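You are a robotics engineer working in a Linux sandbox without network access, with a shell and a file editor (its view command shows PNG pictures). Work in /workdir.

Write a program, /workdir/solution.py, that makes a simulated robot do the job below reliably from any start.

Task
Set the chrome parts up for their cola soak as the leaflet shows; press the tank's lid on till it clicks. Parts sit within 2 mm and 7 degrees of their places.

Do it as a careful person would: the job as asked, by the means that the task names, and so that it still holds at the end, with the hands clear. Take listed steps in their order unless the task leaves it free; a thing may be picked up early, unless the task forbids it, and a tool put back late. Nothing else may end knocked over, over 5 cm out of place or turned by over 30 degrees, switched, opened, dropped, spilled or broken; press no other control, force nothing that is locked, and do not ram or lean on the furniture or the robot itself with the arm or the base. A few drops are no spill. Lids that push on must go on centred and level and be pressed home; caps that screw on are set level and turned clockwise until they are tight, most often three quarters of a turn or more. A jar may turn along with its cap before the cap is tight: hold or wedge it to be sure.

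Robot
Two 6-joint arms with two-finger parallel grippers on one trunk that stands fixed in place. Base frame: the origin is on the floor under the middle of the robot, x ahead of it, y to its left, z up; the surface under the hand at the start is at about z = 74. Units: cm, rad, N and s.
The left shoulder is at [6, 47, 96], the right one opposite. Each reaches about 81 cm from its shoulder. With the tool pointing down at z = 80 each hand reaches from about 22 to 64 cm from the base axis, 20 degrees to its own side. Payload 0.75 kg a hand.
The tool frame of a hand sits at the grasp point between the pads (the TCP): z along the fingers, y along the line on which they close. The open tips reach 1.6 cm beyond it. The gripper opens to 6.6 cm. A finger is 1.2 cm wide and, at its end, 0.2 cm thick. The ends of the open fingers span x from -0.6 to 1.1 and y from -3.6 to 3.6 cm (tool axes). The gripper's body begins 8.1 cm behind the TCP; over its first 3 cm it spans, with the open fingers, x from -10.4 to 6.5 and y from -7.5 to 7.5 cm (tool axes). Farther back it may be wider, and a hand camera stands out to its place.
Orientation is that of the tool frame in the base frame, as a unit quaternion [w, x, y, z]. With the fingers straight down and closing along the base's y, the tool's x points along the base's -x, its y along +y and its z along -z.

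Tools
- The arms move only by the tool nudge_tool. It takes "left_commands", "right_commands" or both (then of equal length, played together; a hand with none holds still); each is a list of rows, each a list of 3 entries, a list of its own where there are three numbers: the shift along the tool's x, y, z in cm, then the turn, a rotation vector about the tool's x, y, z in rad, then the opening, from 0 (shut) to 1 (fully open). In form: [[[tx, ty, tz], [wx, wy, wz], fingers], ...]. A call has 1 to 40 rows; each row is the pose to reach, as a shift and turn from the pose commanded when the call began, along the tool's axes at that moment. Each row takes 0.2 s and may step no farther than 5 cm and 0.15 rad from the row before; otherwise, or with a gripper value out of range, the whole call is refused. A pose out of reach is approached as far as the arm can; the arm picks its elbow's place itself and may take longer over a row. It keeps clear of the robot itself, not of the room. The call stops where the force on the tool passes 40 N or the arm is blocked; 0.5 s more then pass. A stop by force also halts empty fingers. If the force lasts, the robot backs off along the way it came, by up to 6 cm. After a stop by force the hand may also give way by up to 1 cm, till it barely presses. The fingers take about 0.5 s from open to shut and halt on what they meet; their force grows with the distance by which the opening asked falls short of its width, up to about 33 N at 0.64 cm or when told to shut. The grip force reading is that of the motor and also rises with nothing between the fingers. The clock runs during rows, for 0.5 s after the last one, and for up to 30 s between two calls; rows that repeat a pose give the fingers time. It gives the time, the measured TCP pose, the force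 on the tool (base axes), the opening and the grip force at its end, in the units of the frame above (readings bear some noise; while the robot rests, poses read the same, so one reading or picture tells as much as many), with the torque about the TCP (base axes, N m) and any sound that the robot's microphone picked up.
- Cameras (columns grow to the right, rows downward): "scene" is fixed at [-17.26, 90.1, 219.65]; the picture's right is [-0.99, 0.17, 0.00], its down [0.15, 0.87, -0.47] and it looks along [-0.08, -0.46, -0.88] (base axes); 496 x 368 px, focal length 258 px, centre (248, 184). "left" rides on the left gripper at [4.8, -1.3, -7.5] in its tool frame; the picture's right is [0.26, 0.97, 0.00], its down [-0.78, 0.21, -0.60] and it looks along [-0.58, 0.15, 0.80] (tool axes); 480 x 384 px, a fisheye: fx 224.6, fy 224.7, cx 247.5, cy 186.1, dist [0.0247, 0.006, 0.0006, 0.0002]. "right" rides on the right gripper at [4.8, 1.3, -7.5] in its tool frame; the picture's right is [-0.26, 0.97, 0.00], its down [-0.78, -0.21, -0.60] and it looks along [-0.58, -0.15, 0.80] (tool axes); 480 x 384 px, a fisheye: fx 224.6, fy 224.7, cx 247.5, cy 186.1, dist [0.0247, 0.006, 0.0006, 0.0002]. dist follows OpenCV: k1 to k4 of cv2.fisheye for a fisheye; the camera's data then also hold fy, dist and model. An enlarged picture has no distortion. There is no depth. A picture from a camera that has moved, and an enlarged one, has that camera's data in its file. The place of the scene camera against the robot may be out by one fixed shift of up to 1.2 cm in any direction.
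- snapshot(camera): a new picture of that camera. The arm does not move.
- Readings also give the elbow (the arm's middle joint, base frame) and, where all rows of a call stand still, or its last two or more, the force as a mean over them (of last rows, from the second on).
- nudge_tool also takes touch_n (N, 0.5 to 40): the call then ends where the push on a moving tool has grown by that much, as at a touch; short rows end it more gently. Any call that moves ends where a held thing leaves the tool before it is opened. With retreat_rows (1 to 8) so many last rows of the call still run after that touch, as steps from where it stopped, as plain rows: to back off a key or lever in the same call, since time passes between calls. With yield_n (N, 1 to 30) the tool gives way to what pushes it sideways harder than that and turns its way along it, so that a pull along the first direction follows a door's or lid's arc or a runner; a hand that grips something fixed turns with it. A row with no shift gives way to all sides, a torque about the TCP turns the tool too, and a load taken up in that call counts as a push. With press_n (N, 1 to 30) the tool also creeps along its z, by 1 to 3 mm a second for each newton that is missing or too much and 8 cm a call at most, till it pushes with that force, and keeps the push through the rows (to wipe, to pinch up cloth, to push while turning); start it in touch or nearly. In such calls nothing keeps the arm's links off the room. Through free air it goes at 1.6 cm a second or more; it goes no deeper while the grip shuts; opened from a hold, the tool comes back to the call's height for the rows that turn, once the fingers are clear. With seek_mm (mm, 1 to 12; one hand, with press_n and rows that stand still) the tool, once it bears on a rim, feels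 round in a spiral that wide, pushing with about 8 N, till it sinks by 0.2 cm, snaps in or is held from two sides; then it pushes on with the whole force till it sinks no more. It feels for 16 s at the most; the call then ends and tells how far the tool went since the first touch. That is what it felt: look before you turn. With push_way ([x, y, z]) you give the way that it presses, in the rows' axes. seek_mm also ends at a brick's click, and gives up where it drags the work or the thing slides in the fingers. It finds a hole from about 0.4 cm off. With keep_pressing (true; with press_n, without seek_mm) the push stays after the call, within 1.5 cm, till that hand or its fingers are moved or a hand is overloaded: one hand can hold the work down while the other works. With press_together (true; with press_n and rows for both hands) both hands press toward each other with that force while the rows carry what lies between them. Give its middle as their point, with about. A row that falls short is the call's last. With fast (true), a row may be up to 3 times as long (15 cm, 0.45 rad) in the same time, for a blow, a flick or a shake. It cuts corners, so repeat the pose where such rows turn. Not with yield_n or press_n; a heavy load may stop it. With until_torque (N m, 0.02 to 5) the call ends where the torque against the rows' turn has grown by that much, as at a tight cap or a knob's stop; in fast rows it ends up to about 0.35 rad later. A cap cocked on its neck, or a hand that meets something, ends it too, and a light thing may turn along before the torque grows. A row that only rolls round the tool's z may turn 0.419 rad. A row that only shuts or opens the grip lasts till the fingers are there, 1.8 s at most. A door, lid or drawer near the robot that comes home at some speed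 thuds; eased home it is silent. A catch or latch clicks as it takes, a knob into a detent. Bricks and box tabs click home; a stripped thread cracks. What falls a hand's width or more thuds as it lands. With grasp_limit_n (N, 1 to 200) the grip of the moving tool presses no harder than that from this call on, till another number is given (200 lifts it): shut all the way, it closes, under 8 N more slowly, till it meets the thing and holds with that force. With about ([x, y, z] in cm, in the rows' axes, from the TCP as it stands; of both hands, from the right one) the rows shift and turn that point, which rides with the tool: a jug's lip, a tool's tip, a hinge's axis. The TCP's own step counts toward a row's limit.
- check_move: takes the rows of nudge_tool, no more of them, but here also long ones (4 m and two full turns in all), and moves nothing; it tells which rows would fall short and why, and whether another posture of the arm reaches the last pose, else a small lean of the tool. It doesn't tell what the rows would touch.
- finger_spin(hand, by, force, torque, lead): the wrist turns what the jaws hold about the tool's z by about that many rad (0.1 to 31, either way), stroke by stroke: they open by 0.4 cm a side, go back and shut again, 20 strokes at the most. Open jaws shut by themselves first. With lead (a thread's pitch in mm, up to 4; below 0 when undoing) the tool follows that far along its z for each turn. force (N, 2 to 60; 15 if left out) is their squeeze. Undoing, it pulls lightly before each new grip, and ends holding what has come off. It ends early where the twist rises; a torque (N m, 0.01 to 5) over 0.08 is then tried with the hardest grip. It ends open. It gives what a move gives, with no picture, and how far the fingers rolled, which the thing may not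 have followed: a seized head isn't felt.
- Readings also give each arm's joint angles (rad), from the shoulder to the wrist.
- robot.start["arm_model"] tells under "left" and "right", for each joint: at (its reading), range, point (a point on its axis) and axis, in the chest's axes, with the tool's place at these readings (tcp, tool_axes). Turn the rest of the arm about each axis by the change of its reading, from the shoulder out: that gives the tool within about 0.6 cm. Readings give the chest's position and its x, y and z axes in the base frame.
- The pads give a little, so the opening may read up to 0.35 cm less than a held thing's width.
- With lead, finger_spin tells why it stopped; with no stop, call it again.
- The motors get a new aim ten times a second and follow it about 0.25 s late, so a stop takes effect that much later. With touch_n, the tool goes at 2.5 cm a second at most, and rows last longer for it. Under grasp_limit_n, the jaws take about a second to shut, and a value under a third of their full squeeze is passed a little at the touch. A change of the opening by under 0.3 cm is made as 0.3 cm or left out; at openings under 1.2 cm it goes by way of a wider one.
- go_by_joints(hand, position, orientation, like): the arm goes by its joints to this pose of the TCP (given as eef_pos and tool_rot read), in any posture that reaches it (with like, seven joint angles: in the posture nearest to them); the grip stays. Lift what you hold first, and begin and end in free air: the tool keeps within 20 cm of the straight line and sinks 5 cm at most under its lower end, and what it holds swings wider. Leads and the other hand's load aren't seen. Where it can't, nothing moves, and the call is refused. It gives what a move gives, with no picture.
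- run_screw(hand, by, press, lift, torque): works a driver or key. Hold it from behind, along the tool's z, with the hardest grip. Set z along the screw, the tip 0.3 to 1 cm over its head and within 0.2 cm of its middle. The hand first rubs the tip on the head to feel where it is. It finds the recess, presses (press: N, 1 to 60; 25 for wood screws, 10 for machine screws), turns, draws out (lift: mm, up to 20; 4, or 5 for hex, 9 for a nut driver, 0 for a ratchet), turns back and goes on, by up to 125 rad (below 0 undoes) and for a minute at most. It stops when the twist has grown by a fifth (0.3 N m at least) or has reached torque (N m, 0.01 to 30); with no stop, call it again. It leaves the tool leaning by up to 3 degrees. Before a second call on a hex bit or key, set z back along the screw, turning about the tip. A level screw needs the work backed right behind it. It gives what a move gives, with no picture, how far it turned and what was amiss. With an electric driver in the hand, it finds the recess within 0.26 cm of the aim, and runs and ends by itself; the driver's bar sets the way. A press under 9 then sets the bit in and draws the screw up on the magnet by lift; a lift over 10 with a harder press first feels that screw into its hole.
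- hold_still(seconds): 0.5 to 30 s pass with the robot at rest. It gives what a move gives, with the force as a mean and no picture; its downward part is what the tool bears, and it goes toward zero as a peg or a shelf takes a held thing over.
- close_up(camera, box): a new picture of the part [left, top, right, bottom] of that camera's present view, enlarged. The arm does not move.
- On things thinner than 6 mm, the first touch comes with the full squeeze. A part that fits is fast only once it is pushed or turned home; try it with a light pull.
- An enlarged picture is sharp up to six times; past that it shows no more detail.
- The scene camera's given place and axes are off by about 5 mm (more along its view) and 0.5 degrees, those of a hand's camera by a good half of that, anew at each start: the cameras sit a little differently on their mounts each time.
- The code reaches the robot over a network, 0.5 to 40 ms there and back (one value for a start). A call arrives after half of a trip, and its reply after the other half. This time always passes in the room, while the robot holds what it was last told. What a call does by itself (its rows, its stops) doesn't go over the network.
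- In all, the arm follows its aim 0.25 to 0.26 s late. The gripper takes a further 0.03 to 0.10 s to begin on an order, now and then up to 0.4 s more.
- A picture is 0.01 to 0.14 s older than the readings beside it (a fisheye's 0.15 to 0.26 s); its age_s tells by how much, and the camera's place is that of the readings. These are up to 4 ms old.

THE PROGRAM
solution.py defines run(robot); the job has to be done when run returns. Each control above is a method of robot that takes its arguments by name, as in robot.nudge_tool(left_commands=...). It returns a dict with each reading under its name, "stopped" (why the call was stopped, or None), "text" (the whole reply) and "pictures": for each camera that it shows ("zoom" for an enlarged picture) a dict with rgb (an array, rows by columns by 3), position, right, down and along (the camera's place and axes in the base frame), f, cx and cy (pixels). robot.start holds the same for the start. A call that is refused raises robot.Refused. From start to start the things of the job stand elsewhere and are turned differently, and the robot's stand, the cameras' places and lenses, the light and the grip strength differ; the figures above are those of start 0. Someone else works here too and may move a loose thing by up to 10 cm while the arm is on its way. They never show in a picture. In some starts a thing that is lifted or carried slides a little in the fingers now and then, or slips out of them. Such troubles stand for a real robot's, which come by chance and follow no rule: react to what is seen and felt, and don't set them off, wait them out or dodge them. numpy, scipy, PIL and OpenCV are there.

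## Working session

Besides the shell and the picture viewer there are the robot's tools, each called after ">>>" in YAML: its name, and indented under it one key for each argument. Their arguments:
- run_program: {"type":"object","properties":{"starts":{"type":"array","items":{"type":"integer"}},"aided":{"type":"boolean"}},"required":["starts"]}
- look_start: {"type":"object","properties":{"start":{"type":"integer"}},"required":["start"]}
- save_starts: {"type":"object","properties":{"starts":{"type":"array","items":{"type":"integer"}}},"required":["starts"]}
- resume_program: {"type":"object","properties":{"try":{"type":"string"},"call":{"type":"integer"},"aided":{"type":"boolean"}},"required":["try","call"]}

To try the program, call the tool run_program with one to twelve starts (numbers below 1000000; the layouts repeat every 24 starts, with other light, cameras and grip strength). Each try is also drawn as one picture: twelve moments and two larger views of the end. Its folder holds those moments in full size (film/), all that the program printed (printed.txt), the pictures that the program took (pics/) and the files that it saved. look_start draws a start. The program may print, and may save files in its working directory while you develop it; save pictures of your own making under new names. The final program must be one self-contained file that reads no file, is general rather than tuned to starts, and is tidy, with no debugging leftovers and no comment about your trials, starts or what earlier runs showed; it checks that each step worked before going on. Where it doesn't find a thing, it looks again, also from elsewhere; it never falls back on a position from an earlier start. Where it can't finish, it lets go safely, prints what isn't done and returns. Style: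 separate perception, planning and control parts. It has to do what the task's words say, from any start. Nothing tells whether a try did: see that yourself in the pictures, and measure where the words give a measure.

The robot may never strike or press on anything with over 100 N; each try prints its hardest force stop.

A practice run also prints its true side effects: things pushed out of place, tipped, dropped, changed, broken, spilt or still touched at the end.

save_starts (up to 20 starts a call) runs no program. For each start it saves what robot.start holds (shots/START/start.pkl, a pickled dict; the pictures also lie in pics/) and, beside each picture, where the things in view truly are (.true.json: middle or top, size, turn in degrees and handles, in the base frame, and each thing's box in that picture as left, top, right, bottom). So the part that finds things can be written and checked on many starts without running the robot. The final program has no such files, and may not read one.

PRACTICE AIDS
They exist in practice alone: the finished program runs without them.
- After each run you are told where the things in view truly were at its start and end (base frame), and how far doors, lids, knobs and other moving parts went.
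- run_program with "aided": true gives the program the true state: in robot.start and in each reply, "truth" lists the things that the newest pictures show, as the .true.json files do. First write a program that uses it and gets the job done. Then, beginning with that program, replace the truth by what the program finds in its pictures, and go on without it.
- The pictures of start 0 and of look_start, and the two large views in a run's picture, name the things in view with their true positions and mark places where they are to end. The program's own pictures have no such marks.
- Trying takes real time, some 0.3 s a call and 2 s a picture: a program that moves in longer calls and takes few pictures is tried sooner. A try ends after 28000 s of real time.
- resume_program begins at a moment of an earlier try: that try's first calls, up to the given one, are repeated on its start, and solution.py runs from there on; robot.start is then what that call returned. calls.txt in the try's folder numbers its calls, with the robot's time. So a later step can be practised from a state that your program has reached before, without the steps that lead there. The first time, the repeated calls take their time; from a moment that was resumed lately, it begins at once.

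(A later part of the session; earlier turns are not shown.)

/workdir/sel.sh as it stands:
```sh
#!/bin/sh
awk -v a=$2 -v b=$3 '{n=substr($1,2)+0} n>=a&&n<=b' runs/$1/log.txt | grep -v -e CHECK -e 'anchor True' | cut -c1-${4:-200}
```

```bash
cd /workdir; ./sel.sh 026_start22 160 214 200 | awk '/held/{if(n++%2)next}1'| grep -v settle; ./sel.sh 026_start6 215 251 200 | awk '/held/{if(n++%2)next}1' | grep -v settle;  ./sel.sh 026_start7 284 312 200 | awk '/held/{if(n++%2)next}1' | grep -v settle
```

```text
[163] fit tank q0.76 seen 84 (0.2 0.3 -0.3 mm; 0.4 -0.1 -0.1 deg)
[164] fit rack q0.59 seen 206 (0.1 -0.3 0.8 mm; -0.5 -0.2 0.5 deg)
[164] STATE ack(0.03 0.01 0.58 1/1)
[164] pick left rim 0.5 tilt 6
[169] fit rim q0.84 seen 28 (0.1 -0.0 0.2 mm; -0.0 -0.0 0.0 deg)
[174] insert left rim rim 
[180] fit rim held q0.71 seen 25 (-0.3 -0.4 0.9 mm; -0.2 -0.0 -0.1 deg)
[181] fit rack q0.60 seen 120 (0.2 -0.1 1.0 mm; -0.5 0.1 0.1 deg)
[188] fit rim held q0.73 seen 25 (-0.0 0.1 0.1 mm; -0.0 -0.1 -0.0 deg)
[189] fit rack q0.63 seen 118 (-0.2 0.0 0.8 mm; -0.3 0.1 -0.1 deg)
[201] sunk 0.07 -0.3 0.2 14.3 | 0.1 -0.7 13.0 | -0.9 0.5 8.3 | -1.5 1.0 3.7 | -0.0 -0.7 1.5 | -0.1 -1.0 0.7 | 0.2 -1.4 0.7 | 0.3 -1.3 0.7 p2.6 F6
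[204] fit rim held q0.74 seen 22 (-0.0 -0.0 0.1 mm; -0.2 0.2 -0.0 deg)
[205] fit rack q0.67 seen 111 (0.2 -1.0 0.9 mm; -0.3 0.1 0.0 deg)
[205] release left rim rack
[213] fit rack q0.61 seen 202 (0.8 -0.8 1.2 mm; -0.4 0.1 -0.3 deg)
[214] fit rim q0.79 seen 24 (0.3 0.2 0.2 mm; -0.1 -0.0 0.0 deg)
[214] STATE ack(0.22 0.10 0.62 0/0) rim(-4.72 0.03 0.42 -15/0)
[214] pick left rim 0.9 tilt 20
[215] fit rim held q0.76 seen 26 (-0.3 -0.6 0.5 mm; -0.1 0.1 -0.0 deg)
[216] fit rack q0.59 seen 119 (0.2 -0.1 0.7 mm; -0.2 0.2 0.1 deg)
[225] fit rim held q0.77 seen 26 (0.0 0.0 0.1 mm; -0.1 0.0 -0.0 deg)
[226] fit rack q0.56 seen 123 (-0.0 0.1 0.6 mm; -0.1 0.0 0.0 deg)
[238] sunk 0.02 -0.9 0.4 14.9 | 0.7 -0.7 14.0 | 1.0 -0.2 13.6 | -0.0 0.4 11.7 p2.6 F2 | 0.0 -0.5 9.6 p0.6 F2 | 0.6 -1.0 9.3 | -1.1 0.9 6.2 p2.6 F1 | -0.8 0.7 3.2 p0.6 F1 | -1.0 0.7 0.5 | -0.8 0.4 0.5 
[241] fit rim held q0.80 seen 22 (0.0 -0.0 0.0 mm; -0.1 -0.1 -0.0 deg)
[242] fit rack q0.53 seen 115 (0.0 -0.6 0.6 mm; -0.2 0.1 0.2 deg)
[242] release left rim rack
[250] fit rack q0.58 seen 207 (0.9 -0.9 0.8 mm; -0.2 0.1 -0.5 deg)
[251] fit rim q0.86 seen 24 (0.1 -0.3 0.2 mm; -0.1 0.0 0.0 deg)
[251] STATE ack(0.25 0.18 0.58 -0/0) rim(-4.68 0.01 0.42 -15/0)
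[251] pick left rim 0.8 tilt 13
[288] fit grille held q0.83 seen 15 (0.0 -0.5 0.3 mm; 0.4 -0.2 -0.0 deg)
[288] fit rack q0.51 seen 90 (0.1 -0.1 0.2 mm; -0.2 0.2 -0.0 deg)
[297] sunk 0.03 0.6 -0.6 8.1 | 0.3 -0.5 6.5 | 0.5 -0.6 5.6 | 0.1 -0.3 4.0 | 0.2 -0.6 3.3 | 0.2 -0.5 2.9 | 0.4 0.1 0.6 p2.6 F6 | 0.4 -0.2 0.5 p0.6 F4 | 0.7 -0.3 0.3 p3.2 F9
[300] fit grille held q0.74 seen 11 (-0.1 -0.0 0.3 mm; 0.1 0.2 -0.0 deg)
[300] fit rack q0.48 seen 84 (-0.2 -0.1 0.2 mm; -0.2 0.1 0.1 deg)
[300] release left grille rack
[308] fit rack q0.53 seen 148 (-0.1 0.0 0.3 mm; -0.2 0.3 0.1 deg)
[309] fit grille q0.76 seen 17 (0.5 -0.7 0.0 mm; 0.0 0.0 -0.2 deg)
[309] STATE ack(0.09 -0.18 0.53 -1/0) rim(-4.69 -0.00 0.42 -165/0) rim(4.72 -0.01 0.44 180/0) lle(0.06 3.66 0.40 180/0)
[309] move right bumper 0.9 tilt 6
[309] pick right bumper 0.9 tilt 6
```

```bash
cd /workdir && wc -l src/*.py && cat src/25_kinds.py src/65_plan.py
```

```text
   107 src/10_geometry.py
   162 src/20_shapes.py
   116 src/25_kinds.py
   129 src/30_view.py
   135 src/35_fit.py
   172 src/40_find.py
    76 src/45_detect.py
   143 src/50_kin.py
    63 src/55_calibrate.py
    70 src/60_room.py
   228 src/65_plan.py
   187 src/70_arm.py
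   125 src/75_eyes.py
   221 src/80_hands.py
   194 src/90_job.py
  2128 total


# ======================================================================================
# The kinds of things: how they look, how they may lie and where they may be gripped
# ======================================================================================

PINCH = np.array([0.3, 0, 1.2])  # the spot between the fingertips, in the tool frame
X, Y = np.eye(3)[:2]
TILTS = (-45, -36, -28, -20, -13, -6, 0, 6, 13, 20, 28, 36, 45)
ALL_ROUND = TILTS + tuple(range(55, 310, 14))


class Grip:
    """The tool's pose in a thing's frame, and the thing's width there."""

    def __init__(self, T, width, cost=0.0):
        self.T, self.width, self.cost = T, width, cost


def pinches(point, closing, approach, width, tilts=TILTS, cost=0.0):
    """The grips at a point with the hand either way round, and tilted about the line on which it closes."""
    frames = [np.stack([np.cross(y, approach), y, approach], 1) @ rot_y(tilt * DEG)
              for y in (closing, -closing) for tilt in tilts]
    return [Grip(pose(point - R @ PINCH, R), width, cost) for R in frames]


class Kind:
    """A kind of thing. It looks the same after a turn by period about its z; rests are the ways it may lie."""

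    def __init__(self, name, shape, colour, period, grips=(), rests=(), body=None):
        self.name, self.shape, self.colour, self.period, self.grips = name, shape, colour, period, list(grips)
        self.body = body or shape
        self.rests = [np.eye(3)] + list(rests)
        self.turns = np.array([pose(rotation=rot_z(a)) for a in np.arange(0, 6.28, period or 15 * DEG)])

    def rest_at(self, T):
        return min(self.rests, key=lambda rest: abs(rest[2, 2] - T[2, 2]))


ON_SIDE, UPSIDE_DOWN = rot_x(90 * DEG), rot_x(180 * DEG)

tank_kind = Kind('tank', TANK, 'glass', np.pi, body=TANK_WALLS,
                 grips=[grip for x in (-5, 0, 5) for grip in pinches((x, -6.02, 4.8), Y, -UP, 0.33, cost=abs(x) / 20)]
                 + [grip for x in (-8.02, 8.02) for y in (-3, 0) for grip in pinches((x, y, 4.8), X, -UP, 0.33, cost=0.4)])
rack_kind = Kind('rack', RACK, 'yellow', 2 * np.pi,
                 pinches((0, 0, 3.3), Y, -UP, 1.0) + pinches((0, 0, 3.3), X, -UP, 2.4, cost=2))
lid_kind = Kind('lid', LID, 'blue', np.pi,
                [grip for a in np.arange(0, 180, 15) for grip in pinches((0, 0, 1.95), rot_z(a * DEG) @ Y, -UP, 3.0)])
stand_kind = Kind('funnel stand', STAND, 'wood', 0)
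funnel_kind = Kind('funnel', FUNNEL, 'red', 0, pinches((0, 0, 4.45), Y, -UP, 5.4, ALL_ROUND),
                   [rot_y(63 * DEG), UPSIDE_DOWN])
rim_kind = Kind('rim', RIM, 'grey', 0, pinches((0, 0, 1.05), Y, -UP, 3.6, ALL_ROUND), [rot_y(90 * DEG), UPSIDE_DOWN])
grille_kind = Kind('grille', GRILLE, 'grey', np.pi, rests=[ON_SIDE],
                   grips=pinches((0, 0, 2.3), Y, -UP, 1.2)
                   + [grip for x in (-2.8, 2.8) for grip in pinches((x, 0.1, 1.5), UP, -Y, 3.0)])
bumper_kind = Kind('bumper', BUMPER, 'grey', np.pi, rests=[ON_SIDE],
                   grips=[grip for x in (-2.7, 2.7) for grip in pinches((x, 0, 1.95), Y, -UP, 1.4)]
                   + [grip for x in (-4.6, 4.6) for grip in pinches((x, 0.05, 0.95), UP, -Y, 1.9)])
SLOTTED = (grille_kind, bumper_kind)


class Seat:
    """A part's place on its host, and how deep it sinks in there.

    A part in a slot goes in leaning about its inner edge, which keeps the fingers off the tank's wall."""

    def __init__(self, name, kind, host_kind, position, depth, lean=0, half_width=0.0):
        self.name, self.kind, self.host_kind, self.local, self.depth = name, kind, host_kind, pose(position), depth
        self.host_in_tank = raised(np.eye(4), {rack_kind: TANK_FLOOR, lid_kind: LID_SEAT}.get(host_kind, 0))
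        edge = pose((0, -np.sign(position[1]) * half_width, 0))
        self.lean = edge @ pose(rotation=rot_x(np.sign(position[1]) * lean * DEG)) @ inv(edge)

    def poses(self, host):
        return host @ self.local @ self.lean @ self.kind.turns


SEATS = [Seat('the rack into the tank', rack_kind, tank_kind, (0, 0, TANK_FLOOR), 0.1),
         Seat('a rim onto the left peg', rim_kind, rack_kind, (*PEGS[0], PLATE_TOP), PEG_TOP - PLATE_TOP),
         Seat('a rim onto the right peg', rim_kind, rack_kind, (*PEGS[1], PLATE_TOP), PEG_TOP - PLATE_TOP),
         Seat('the grille into the short slot', grille_kind, rack_kind, (*GRILLE_SLOT, PLATE_TOP), SLOT_DEPTH, 5, 0.6),
         Seat('the bumper into the long slot', bumper_kind, rack_kind, (*BUMPER_SLOT, PLATE_TOP), SLOT_DEPTH, 6, 0.7),
         Seat('the lid onto the tank', lid_kind, tank_kind, (0, 0, LID_SEAT), TANK_TOP - LID_SEAT),
         Seat("the funnel into the lid's neck", funnel_kind, lid_kind, (0, 0, NECK_TOP - SPOUT), SPOUT)]
STAND_SEAT = Seat('the funnel into its stand', funnel_kind, stand_kind, (0, 0, 2.0 - SPOUT), SPOUT)


class Thing:
    """A thing in the room. It stands by itself, or rides with its carrier: another thing or a hand."""

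    def __init__(self, kind, T):
        self.kind, self.carrier, self.local = kind, None, T
        self.seat = self.width = None

    @property
    def T(self):
        return self.local if self.carrier is None else self.carrier.T @ self.local

    @T.setter
    def T(self, T):
        self.local = T if self.carrier is None else inv(self.carrier.T) @ T

    def ride(self, carrier):
        T = self.T
        self.carrier = carrier
        self.T = T

    @property
    def loose(self):
        return self.seat not in SEATS

    def rides(self, carrier):
        return self.carrier is carrier or (isinstance(self.carrier, Thing) and self.carrier.rides(carrier))

    @property
    def middle(self):
        return apply(self.T, self.kind.body.middle)


# ======================================================================================
# Planning: grips and moves
# ======================================================================================

HOVER = 5.0
DETOUR = 1.8  # what it costs to set a thing down on the way, for the other arm to take it on
RELEASE = 0.45  # how much wider than a thing the fingers open to let it go


def approach_gap(grip):
    return min(FULL_OPENING, grip.width + 1.6)


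class Access:
    """What it costs one arm to hold a thing at any of some poses, grip by grip. Room is checked on demand."""

    def __init__(self, room, arm, thing, poses, picking, grips=None, extra=0.0):
        self.room, self.arm, self.thing, self.picking = room, arm, thing, picking
        self.grips = grips or thing.kind.grips
        self.poses = np.array(poses)
        self.tools = self.poses @ np.array([grip.T for grip in self.grips])[:, None]
        sight = unit(PINCH - arm.cal.mount[:3, 3])
        self.costs = (np.maximum(*(strain(arm.cal.joints(raised(self.tools, height))) for height in (0, HOVER + 2)))
                      + 2 * (1 + self.tools[..., 2, 2]) + 1 + self.tools[..., 2, :3] @ sight + extra)
        self.checked = np.zeros(self.costs.shape, bool)

    def refine(self, g):
        """Adds the crowding to a grip's cheapest pose; tells whether that was still to be done."""
        p = self.costs[g].argmin()
        if self.checked[g, p]:
            return False
        self.checked[g, p] = True
        grip, tool = self.grips[g], self.tools[g, p]
        gap = approach_gap(grip) if self.picking else min(FULL_OPENING, grip.width + RELEASE)
        ignore = [] if self.picking else [self.thing]
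        crowding = self.room.crowding(tool, gap, ignore)
        if np.isfinite(crowding):
            crowding = max(crowding, self.room.crowding(raised(tool, 2.0), gap, [self.thing]))
        self.costs[g, p] += crowding
        return True

    def options(self, count):
        """A plan for each of the cheapest grips."""
        plans = []
        while len(plans) < count and (plan := cheapest(self)):
            plans.append(plan)
            self.costs[self.grips.index(plan.grip)] = np.inf
        return plans


class Plan:
    """One arm's grip on a thing, with the thing's pose at each end of the move.

    offer is the plan by which the other arm holds the thing out to this one, if it does."""

    def __init__(self, cost, arm, thing, grip, poses, offer=None):
        self.cost, self.arm, self.thing, self.grip, self.poses, self.offer = cost, arm, thing, grip, poses, offer


def cheapest(*accesses):
    """The plan with the one grip that suits all these accesses of an arm best, or None."""
    first = accesses[0]
    while True:
        totals = sum(access.costs.min(1) for access in accesses) + [grip.cost for grip in first.grips]
        g = totals.argmin()
        if totals[g] == np.inf:
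            return None
        if not any(access.refine(g) for access in accesses):
            poses = [access.poses[access.costs[g].argmin()] for access in accesses]
            return Plan(totals[g], first.arm, first.thing, first.grips[g], poses)


def best_of(plans):
    return min((plan for plan in plans if plan), key=lambda plan: plan.cost, default=None)


def direct_plan(room, arms, thing, goals, extra=0.0):
    """One arm picks the thing up and sets it down at one of the goals."""
    return best_of(cheapest(Access(room, arm, thing, thing.T @ thing.kind.turns, True),
                            Access(room, arm, thing, goals, False, extra=extra)) for arm in arms)


def hands_apart(holding, taking):
    """Whether one hand can come to its grip on a thing while the other one holds it."""
    first = hand_parts(holding.T, holding.width + RELEASE)
    return all(gap_between(*a, *b) > (1.5 if WRIST in (a[0], b[0]) else 0.5) for back in (0, 3, 7)
               for a in first for b in hand_parts(taking.T @ pose(-back * UP), approach_gap(taking)))


def handover_plan(room, arms, thing, goals, extra=0.0):
    """One arm holds the thing out to the other, which takes it by another grip; so it is turned upright."""
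    kind, plans = thing.kind, []
    air = np.array([pose((room.board.near + x, y, 93), R) @ pose(-kind.body.middle) for x in (-2, 3) for y in (-5, 0, 5)
                    for R in Rotation.random(1200, random_state=0).as_matrix()])
    for giver, taker in (arms, arms[::-1]):
        picks = Access(room, giver, thing, thing.T @ kind.turns, True).options(20)
        ends = [(plan, turn) for plan in Access(room, taker, thing, goals, False, extra=extra).options(20)
                for turn in kind.turns[::1 if kind.period else 6]]
        if not picks or not ends:
            continue
        grips = [Grip(turn @ plan.grip.T, plan.grip.width) for plan, turn in ends]
        holding = Access(room, giver, thing, air, False, [plan.grip for plan in picks]).costs
        taking = Access(room, taker, thing, air, False, grips).costs
        totals = np.array([(costs + taking).min(1) + plan.cost for costs, plan in zip(holding, picks)])
        totals += [plan.cost for plan, _ in ends]
        for i, j in zip(*np.unravel_index(np.argsort(totals, None), totals.shape)):
            if totals[i, j] < np.inf and hands_apart(picks[i].grip, grips[j]):
                meeting = air[(holding[i] + taking[j]).argmin()]
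                picks[i].poses.append(meeting)
                plans.append(Plan(totals[i, j], taker, thing, grips[j],
                                  [meeting, ends[j][0].poses[0] @ inv(ends[j][1])], picks[i]))
                break
    return best_of(plans)


def seating_costs(room, arm, thing, stations):
    """By grip and station: about what it costs an arm to seat a thing when the tank stands there."""
    goals = np.array([seat.poses(seat.host_in_tank)[::1 if thing.kind.period else 2]
                      for seat in SEATS if seat.kind is thing.kind])
    access = Access(room, arm, thing, (stations[:, None, None] @ goals).reshape(-1, 4, 4), False)
    steep = access.tools[..., 2, 2] < -np.cos((23 if thing.kind.colour == 'grey' else 50) * DEG)
    return np.where(steep, access.costs, np.inf).reshape(-1, len(stations), *goals.shape[:2]).min(3).mean(2)


def station_costs(room, arms, stations):
    """For each station, about what it costs to draw the tank there and to bring the loose parts to it."""
    tank, total = room.one(tank_kind), 0
    for thing in room.things:
        if thing.kind.grips and thing.loose:
            picks = [Access(room, arm, thing, thing.T @ thing.kind.turns, True).costs.min(1)[:, None] for arm in arms]
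            places = [Access(room, arm, tank, stations, False).costs if thing is tank
                      else seating_costs(room, arm, thing, stations) for arm in arms]
            direct = np.add(picks, places).min((0, 1))
            if thing is tank:
                total += (direct + 1) * (abs(stations - tank.T).max((1, 2)) > 0)
            else:
                detour = DETOUR * (1 if thing.kind.body.radius < 7 else 5)
                total += np.minimum(direct, np.min(places, (0, 1)) + detour).clip(0, 15)
    return total


def plan_station(room, arms, stuck=()):
    """A place for the tank well within the arms' reach, and the things that are in its way there.

    The stuck things cannot be moved aside."""
    tank, footprint = room.one(tank_kind), Shape([block(8.2, 6.2, 0.8, -0.6, TANK_TOP)], spacing=1)
    stations = np.array([tank.T] + [pose((room.board.near + x, y, BOARD_Z), rot_z((yaw - 90) * DEG))
                                    for x in np.arange(6.5, 12, 1.6) for y in range(-14, 15, 2) for yaw in (-12, 0, 12)])
    others = [thing for thing in room.things if thing is not tank and not thing.rides(tank)]
    least = [min(0.8, gap_between(footprint, tank.T, thing.kind.body, thing.T)) for thing in others]
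    best = (np.inf, None, [])
    for cost, station in sorted(zip(station_costs(room, arms, stations), stations), key=lambda option: option[0]):
        if cost >= best[0]:
            break
        way = [moved(tank.T, difference(station, tank.T) * s) for s in (0.25, 0.5, 0.75)]
        blocking = [thing for thing, gap in zip(others, least)
                    if any(gap_between(footprint, T, thing.kind.body, thing.T) < gap for T in way)
                    or gap_between(footprint, station, thing.kind.body, thing.T) < (2.8 if thing.kind in SLOTTED else 1.5)]
        cost += sum(np.inf if thing in stuck or not thing.kind.grips else 0.8 if thing.kind.colour == 'grey' else 2
                    for thing in blocking)
        best = min(best, (cost, station, blocking), key=lambda option: option[0])
    if best[1] is None:
        raise Trouble('there is no room for the tank within reach')
    return best[1:]


def free_places(room, thing, rest, reserved=()):
    """Poses at which a thing can rest on level ground with room all round, and what speaks against each."""
    board, body, cell = room.board, thing.kind.body, 0.25
    corner = np.array([20, board.right - 1])
    free = np.zeros((int((board.near + 13) / cell), int((board.left - board.right + 2) / cell)), np.uint8)
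    free[1:-1, 1:-1] = 1
    for shape, T in [(other.kind.body, other.T) for other in room.things if other is not thing] + list(reserved):
        cells = np.round((apply(T, shape.corners)[:, :2] - corner) / cell).astype(np.int32)
        cv2.fillConvexPoly(free, cv2.convexHull(cells[:, ::-1].copy()), 0)
    places = np.array([pose((x, y, board.ground(x, y)), rot_z(yaw)) @ resting(body, rest)
                       for x in np.arange(27, 60, 2.0) for y in np.arange(board.right + 5, board.left - 4, 2.5)
                       for yaw in np.arange(0, 6.28, 30 * DEG)[:1 if rest[2, 2] > 0.9 and not thing.kind.period else None]])
    points = np.vstack([body.points[::4], body.face_points[::8]])
    x, y = np.moveaxis(points @ places[:, :2, :3].transpose(0, 2, 1) + places[:, None, :2, 3], 2, 0)
    space = ndimage.map_coordinates(ndimage.distance_transform_edt(free) * cell,
                                    [(x - corner[0]) / cell, (y - corner[1]) / cell], order=0).min(1)
    beyond = board.beyond(x, y)
    good = (space > 1.2) & ((beyond.min(1) > 0.8) | (beyond.max(1) < -0.4)) & (x.min(1) > 22.5)
    if not good.any():
        raise Trouble(f'there is no free place for the {thing.kind.name}')
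    costs = np.linalg.norm(places[:, :3, 3] - thing.middle, axis=1) / 40 + np.maximum(4 - space, 0) / 2
    return places[good], (costs + 0.4 * (beyond.max(1) > 0))[good]


def parking_places(room, arms, thing, station, rest=np.eye(3)):
    """Poses for a thing out of the tank's way, and their costs, which include that of going on to its seat."""
    tank = room.one(tank_kind)
    reserved = [(TANK_WALLS, moved(tank.T, difference(station, tank.T) * s)) for s in (0.5, 1)]
    places, costs = free_places(room, thing, rest, reserved)
    turns = thing.kind.turns[::1 if thing.kind.period else 3]
    places, costs = (places[:, None] @ turns).reshape(-1, 4, 4), np.repeat(costs, len(turns))
    onward = np.min([(Access(room, arm, thing, places, True).costs
                      + seating_costs(room, arm, thing, station[None])).min(0) for arm in arms], 0)
    return places, costs + np.minimum(onward, 12)


def lookouts(arm, eye):
    """Tool poses that put the camera at the eye, looking about straight down, with their costs; the best first."""
    tools = np.array([pose(eye, UPSIDE_DOWN @ rot_z(roll) @ rot_x(-pitch)) @ inv(arm.cal.mount)
                      for roll in np.arange(0, 360, 15) * DEG for pitch in np.array([10, 20, 30]) * DEG])
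    corners = np.vstack([apply(T, shape.corners) for shape, T in hand_parts(np.eye(4), FULL_OPENING)])
    points = corners @ tools[:, :3, :3].transpose(0, 2, 1) + tools[:, None, :3, 3]
    joints = arm.cal.joints(tools)
    costs = strain(joints) + 0.15 * abs(joints - arm.q).sum(1) + 0.8 * np.arccos(-(tools @ arm.cal.mount)[:, 2, 2])
    costs[(points[..., 2].min(1) < CLUTTER_TOP + 1) | (points[..., 0].max(1) > 69)] = np.inf
    return [(costs[k], tools[k]) for k in np.argsort(costs) if costs[k] < np.inf]


def viewpoint(arms, thing):
    """The cost, the arm and the tool pose of the look from above that shows most of a thing."""
    points, options = apply(thing.T, thing.kind.shape.points[::3]), []
    for arm, back, height in itertools.product(arms, (0, 4, 8, 12), (20, 23)):
        view, toward = View(arm.lens, None), unit((arm.kin.shoulder - thing.middle) * [1, 1, 0])
        for cost, tool in lookouts(arm, np.r_[thing.middle[:2], BOARD_Z + height] + back * toward)[:12]:
            view.T = tool @ arm.cal.mount
            view.blockers = [(shape, T, 0.3) for shape, T in hand_parts(tool, FULL_OPENING)[:2]]
            options.append((cost + back / 12 + height / 20 - 8 * in_sight(view, points).mean(), arm, tool))
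    if not options:
        raise Trouble(f'no camera can get over the {thing.kind.name}')
    return min(options, key=lambda option: option[0])
```

```bash
cd /workdir && cat src/70_arm.py src/75_eyes.py
```

```text
# ======================================================================================
# Control: one arm
# ======================================================================================

class Friction:
    """Learns how far each joint rests from its command: a sag, and a play to either side of it."""

    SCATTER = np.array([1.5, 1.3, 1.8, 2.2, 2.4, 2.5]) * 1e-3
    USUAL = np.array([[0, -23, -8, 1, -1, 0], [2.2, 16.5, 4.5, 2.5, 3, 3]]).T * 1e-3
    SPREAD = np.array([[1, 5, 4, 2, 2.5, 1.2], [0.8, 2.5, 2, 1, 1.3, 1.2]]).T * 1e-3

    def __init__(self):
        self.x = self.USUAL.copy()
        self.P = np.array([np.diag(spread ** 2) for spread in self.SPREAD])

    def lead(self, way):
        return self.x[:, 0] + way * self.x[:, 1]

    def forget(self, travel):
        self.P[:, [0, 1], [0, 1]] += self.SPREAD ** 2 * (0.5 * min(travel, 1) + 0.005)

    def learn(self, way, lead, change):
        """A joint that has stayed where it was needs more lead than it had."""
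        for j in np.nonzero(way)[0]:
            h, stuck = np.array([1, way[j]]), change[j] * way[j] < 6e-4
            variance = h @ self.P[j] @ h + self.SCATTER[j] ** 2
            gain = self.P[j] @ h / variance
            self.x[j] += gain * np.clip(lead[j] - h @ self.x[j] + stuck * way[j] * variance ** 0.5, -0.015, 0.015)
            self.P[j] -= np.outer(gain, h @ self.P[j]) * (not stuck)
        self.x = np.clip(self.x, self.USUAL - 2.5 * self.SPREAD, self.USUAL + 2.5 * self.SPREAD)


class Arm:
    """Moves one arm. The joints stick, so each is led past its goal."""

    STIFFNESS = np.array([35000, 35000, 35000, 12000, 12000, 12000])  # N cm per rad

    def __init__(self, robot, side):
        self.robot, self.side, self.sign = robot, side, 1 if side == 'left' else -1
        self.kin = Kinematics(robot.start['arm_model'][side], np.round(robot.start['chest position'], 1))
        self.cal = Calibration(self.kin, side)
        self.friction = Friction()
        self.lens = robot.start['pictures'][side]
        self.gap = FULL_OPENING
        self.q, self.heard = None, ''
        self.read(robot.start)
        self.aim = self.kin.forward(self.q + self.friction.lead(0))

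    def read(self, reply):
        """Takes the readings from a reply; the finer reading of the position sharpens the joint angles."""
        q = np.array(reply[self.side + '_joint angles'], float)[JOINTS]
        J = self.kin.jacobian(q)[:3]
        miss = reply[self.side + '_eef_pos'] - self.kin.forward(q)[:3, 3]
        if self.q is not None:
            self.friction.forget(np.linalg.norm((q - self.q)[1:5]))
        self.q = q + J.T @ np.linalg.solve(J @ J.T + 300 * np.eye(3), miss)
        self.opening = reply[self.side + '_opening']
        self.force = np.array(reply[self.side + '_force'], float)
        self.heard += str(reply.get('heard') or '')
        self.cal.advance(self.q)

    @property
    def T(self):
        return self.cal.tool(self.q)

    def send(self, aims, gaps=None, **options):
        """Plays commanded poses (base frame) as rows, filling in rows where a step is too long."""
        gaps = [self.gap] * len(aims) if gaps is None else gaps
        rows, last = [], self.aim
        for aim, gap in zip(aims, gaps):
            step = difference(aim, last)
            count = int(max(np.linalg.norm(step[:3]) / 4.8, np.linalg.norm(step[3:]) / 0.145)) + 1
            rows += [(moved(last, step * k / count), gap) for k in range(1, count + 1)]
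            last = aim
        for first in range(0, len(rows), 40):
            part = rows[first:first + 40]
            local = [(inv(self.aim) @ aim, gap) for aim, gap in part]
            commands = [[T[:3, 3].tolist(), rot_log(T[:3, :3]).tolist(), float(np.clip(gap / FULL_OPENING, 0, 1))]
                        for T, gap in local]
            reply = self.robot.nudge_tool(**{self.side + '_commands': commands}, **options)
            self.read(reply)
            self.aim, self.gap = part[-1]
            if reply['stopped'] or 'out of reach' in reply['text']:
                self.aim = self.kin.forward(self.q + self.friction.lead(0))
                return reply['stopped'] or 'out of reach'
        return None

    def step(self, goal, way, push=None):
        """A short, exact move to joint readings; way tells for each joint the direction in which it goes.

        push is the downward force (N) with which the tool is to bear on what it may touch; None in free air."""
        start = self.q
        command = goal + self.friction.lead(way) - (push or 0) * self.kin.jacobian(goal)[2] / self.STIFFNESS
        aim = self.kin.forward(command)
        try:
            reply = self.robot.go_by_joints(
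                hand=self.side, position=aim[:3, 3].tolist(), like=np.insert(command, 2, 0).tolist(),
                orientation=np.roll(Rotation.from_matrix(aim[:3, :3]).as_quat(), 1).tolist())
        except self.robot.Refused:
            return self.send([aim] * 2)
        self.read(reply)
        self.aim = aim
        if push is None and not reply['stopped']:
            self.friction.learn(way, command - self.q, self.q - start)
        return reply['stopped']

    def follow(self, path, rest=1):
        """Follows joint readings row by row; returns why the arm stopped short, or None."""
        aims, last, way = [], self.q, np.zeros(6)
        for q in path:
            moving = abs(q - last) > 4e-4
            way = np.where(moving, np.sign(q - last), way)
            last = np.where(moving, q, last)
            aims.append(self.kin.forward(q + self.friction.lead(way)))
        return self.send(aims + aims[-1:] * rest)

    def close_in(self, T, weights, push=None):
        """One exact step toward T by those joints whose move gains more than it scatters."""
        J = weights[:, None] * self.kin.jacobian(self.q)
        miss = weights * difference(T, self.T)
        scatter = ((J * Friction.SCATTER) ** 2).sum(0)
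        options = []
        for used in list(itertools.product((0, 1), repeat=6))[1:]:
            if push is not None and not used[1]:
                continue
            change = np.linalg.solve((J * used).T @ (J * used) + 0.3 * np.eye(6), (J * used).T @ miss)
            options.append((((miss - J @ change) ** 2).sum() + scatter @ used, change))
        change = min(options, key=lambda option: option[0])[1]
        way = np.sign(np.round(change, 6))
        way[1] = 1 if push else way[1]
        return self.step(self.q + change, way, push)

    def sink(self, T, weights, pace=0.2, force=4.5):
        """Goes straight down toward T in short steps, till something bears the tool or it is well under T."""
        push, stalled, height = 0.0, False, self.T[2, 3] - T[2, 3]
        while height > -0.35 and push <= 11:
            ahead = 0 if stalled else np.clip(height, 0.05, pace)
            self.close_in(raised(T, height - ahead), np.r_[weights[:2], 1, weights[3:]], push)
            way, height = height - self.T[2, 3] + T[2, 3], self.T[2, 3] - T[2, 3]
            stalled = way < 0.3 * pace
            if stalled and push and self.force[2] > force:
                break
            push = push + 2.6 if stalled else max(0.0, push - 2)

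    def settle(self, T, tolerance, tries=6, weights=np.array([1, 1, 0.4, 2, 2, 3])):
        """Creeps up on a pose in free air; returns the weighted distance that is left."""
        for attempt in range(tries + 1):
            left = np.linalg.norm(weights * difference(T, self.T))
            if left < tolerance or attempt == tries:
                return left
            self.close_in(T, weights)

    def line(self, T, pace=2.0):
        """Moves the tool straight to T, by about pace cm a row."""
        start = self.T
        step = difference(T, start)
        count = int(max(np.linalg.norm(step[:3]), 30 * np.linalg.norm(step[3:])) / pace) + 1
        return self.follow([self.cal.joints(moved(start, step * k / count)) for k in range(1, count + 1)])

    def swing(self, T, pace=4.0):
        """Goes to T by the joints, keeping the tool's height even."""
        start, goal = self.q, self.cal.joints(T)
        z0 = self.T[2, 3]
        count = int(max(np.linalg.norm(T[:3, 3] - self.T[:3, 3]), 30 * abs(goal - start).max()) / pace * 1.3) + 2
        path = []
        for s in (1 - np.cos(np.pi * np.arange(1, count + 1) / count)) / 2:
            via = self.cal.tool(start + (goal - start) * s)
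            via[2, 3] = max(via[2, 3], z0 + (T[2, 3] - z0) * s)
            path.append(self.cal.joints(via))
        return self.follow(path)

    def relax(self):
        """Takes the lead off all joints, so that the tool stays where it is when the fingers move."""
        self.step(self.q, np.zeros(6), 0)

    def grip(self, gap, **options):
        return self.send([self.aim] * 3, [gap] * 3, **options)

    def park(self):
        """Takes the hand up and back to its own side."""
        home = pose((27, 36 * self.sign, 102), rot_z(-0.5 * self.sign) @ rot_y(np.pi))
        if np.linalg.norm(home[:3, 3] - self.T[:3, 3]) > 6:
            if self.T[2, 3] < CLUTTER_TOP + 3:
                self.line(raised(self.T, CLUTTER_TOP + 4 - self.T[2, 3]))
            self.swing(home)


# ======================================================================================
# Perception on the robot: looking at the room and at single things
# ======================================================================================

SURVEY_SPOTS = np.array([(42, 36), (57, 34), (57, 19), (54, 4), (44, 15), (34, 4), (34, 22)])
SURVEY_HEIGHT = 98.0
SURE = dict(yellow=0.2, blue=0.25, red=0.25, wood=0.2, glass=0.2, grey=0.2)  # the least quality of a true fit


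class Eyes:
    """Takes pictures with the hands' cameras and keeps the things' poses up to date."""

    def __init__(self, robot, arms, room):
        self.robot, self.arms, self.room = robot, arms, room
        self.rounds = 0

    def shoot(self, arm):
        arm.read(self.robot.hold_still(seconds=0.5))
        return Shot(self.robot.snapshot(camera=arm.side)['pictures'][arm.side], arm.q, arm.opening)

    def view(self, arm):
        shot = self.shoot(arm)
        anchor(arm.cal, shot, self.room.board.origin)
        view = shot.view(arm.cal)
        self.room.board.mute(view)
        return view

    def enlarged(self, arm, view, thing):
        """A closer picture of a thing, if it is small in the view."""
        uv = view.project(apply(thing.T, thing.kind.shape.corners))
        size = view.rgb.shape[1::-1]
        half = int(np.ptp(uv, axis=0).max() / 2) + 18
        if half > 130:
            return view
        x, y = np.clip((uv.max(0) + uv.min(0)) / 2, half, np.subtract(size, half)).astype(int).tolist()
        reply = self.robot.close_up(camera=arm.side, box=[x - half, y - half, x + half, y + half])
        closer = View(reply['pictures']['zoom'], view.T)
        closer.blockers = view.blockers
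        self.room.board.mute(closer)
        return closer

    def tour(self, arm, take):
        """Takes a picture from each of the spots over one arm's half of the table; each round has other spots."""
        shift = 2.5 * min(self.rounds, 1) * np.array([np.cos(2.4 * self.rounds), np.sin(2.4 * self.rounds)])
        pictures = []
        for x, y in SURVEY_SPOTS + shift:
            for _, tool in lookouts(arm, (x, y * arm.sign, SURVEY_HEIGHT))[:1]:
                arm.swing(tool)
                pictures.append(take(arm))
        arm.park()
        return pictures

    def survey(self):
        """Views of the whole work area. The first ones also calibrate the arms and show the board."""
        for arm in self.arms:
            arm.park()
        self.rounds += 1
        if self.room.board:
            return [view for arm in self.arms for view in self.tour(arm, self.view)]
        origin, views = calibrate(self.arms, {arm: self.tour(arm, self.shoot) for arm in self.arms})
        self.room.board = Board(views, origin)
        for view in views:
            self.room.board.mute(view)
        return views

    def recheck(self, views):
        """Forgets the things that the views do not show where they were; a loaded tank is sought at once."""
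        room = self.room
        for thing in [thing for thing in room.things if thing.loose]:
            load = room.load(thing)
            mark = max([thing] + load, key=lambda part: (part.kind is lid_kind, part.kind is rack_kind, part.middle[2]))
            if fit_in_survey(views, room.board, mark.kind, mark.T).quality > 0.2:
                continue
            room.forget(thing)
            for found in detect(views, room.board, [tank_kind], room.things) if load and thing.kind is tank_kind else ():
                thing.T = min(found.T @ tank_kind.turns, key=lambda T: abs(wrap(yaw_of(T) - yaw_of(thing.T))))
                room.things += [thing] + load

    def fit(self, arm, view, thing, *spreads):
        """Fits a thing in a view, leaving out what other things hide of it. A wider spread has to fit better."""
        blockers = [(LID_FRAME if other.kind is lid_kind else other.kind.body, other.T, 0.1)
                    for other in self.room.things if other is not thing and other.kind is not tank_kind]
        blockers += [(*part, 0.15) for other in self.arms if other is not arm for part in hand_parts(other.T, other.opening)]
        views = [self.enlarged(arm, view, thing)]
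        fits = [fit_shape(thing.kind.shape, thing.T, views, spread, blockers) for spread in spreads]
        return max(fits, key=lambda fit: fit.quality * 0.9 ** fits.index(fit))

    def update(self, arm, view, thing, *spreads):
        fit = self.fit(arm, view, thing, *spreads)
        if fit.quality < SURE[thing.kind.colour]:
            raise Trouble(f'the {thing.kind.name} does not show where it should be', thing)
        thing.T = fit.T

    def standing(self, arm, view, thing, shift=0.25):
        """Sharpens the pose of a thing that stands on the ground or in its place."""
        board, upright = self.room.board, tilt_of(thing.T) < 0.5
        turn = 45 * shift / thing.kind.body.radius if thing.kind.period or not upright else 0.01
        if thing.seat:
            thing.local = levelled(thing.local, thing.seat.local[2, 3])
            spread = spread_of(np.eye(3), (shift, shift, 0.04), (0.4, 0.4, turn))
        else:
            if upright and not board.astride(thing.kind.body, thing.T):
                thing.T = levelled(thing.T, board.ground(*thing.T[:2, 3]))
            spread = ground_spread(board, thing.kind, thing.T, shift, turn)
        self.update(arm, view, thing, spread)

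    def through_lid(self, arm, view):
        """Sharpens the tank's pose by the rack in it, which shows through the lid's window."""
        tank, rack = self.room.one(tank_kind), self.room.one(rack_kind)
        fit = self.fit(arm, view, rack, spread_of(np.eye(3), (0.15, 0.15, 0.03), (0.3, 0.3, 1)))
        if fit.quality < 0.15:
            raise Trouble('the tank does not show where it should be')
        tank.T = fit.T @ inv(rack.local)

    def held(self, arm, view, thing):
        """Measures how a thing sits in the fingers; it may have slid in them."""
        R, about = arm.T[:3, :3], apply(arm.T, PINCH) - thing.T[:3, 3]
        self.update(arm, view, thing, *(spread_of(R, (shift, 0.03, shift), (1.5, turn, 1.5), about)
                                        for shift, turn in ((0.12, 2), (0.35, 8))))

    def offered(self, arm, view, thing):
        """Measures where a thing is that the other hand holds out."""
        self.update(arm, view, thing, spread_of(np.eye(3), 0.2, 1.5, thing.middle - thing.T[:3, 3]))
```

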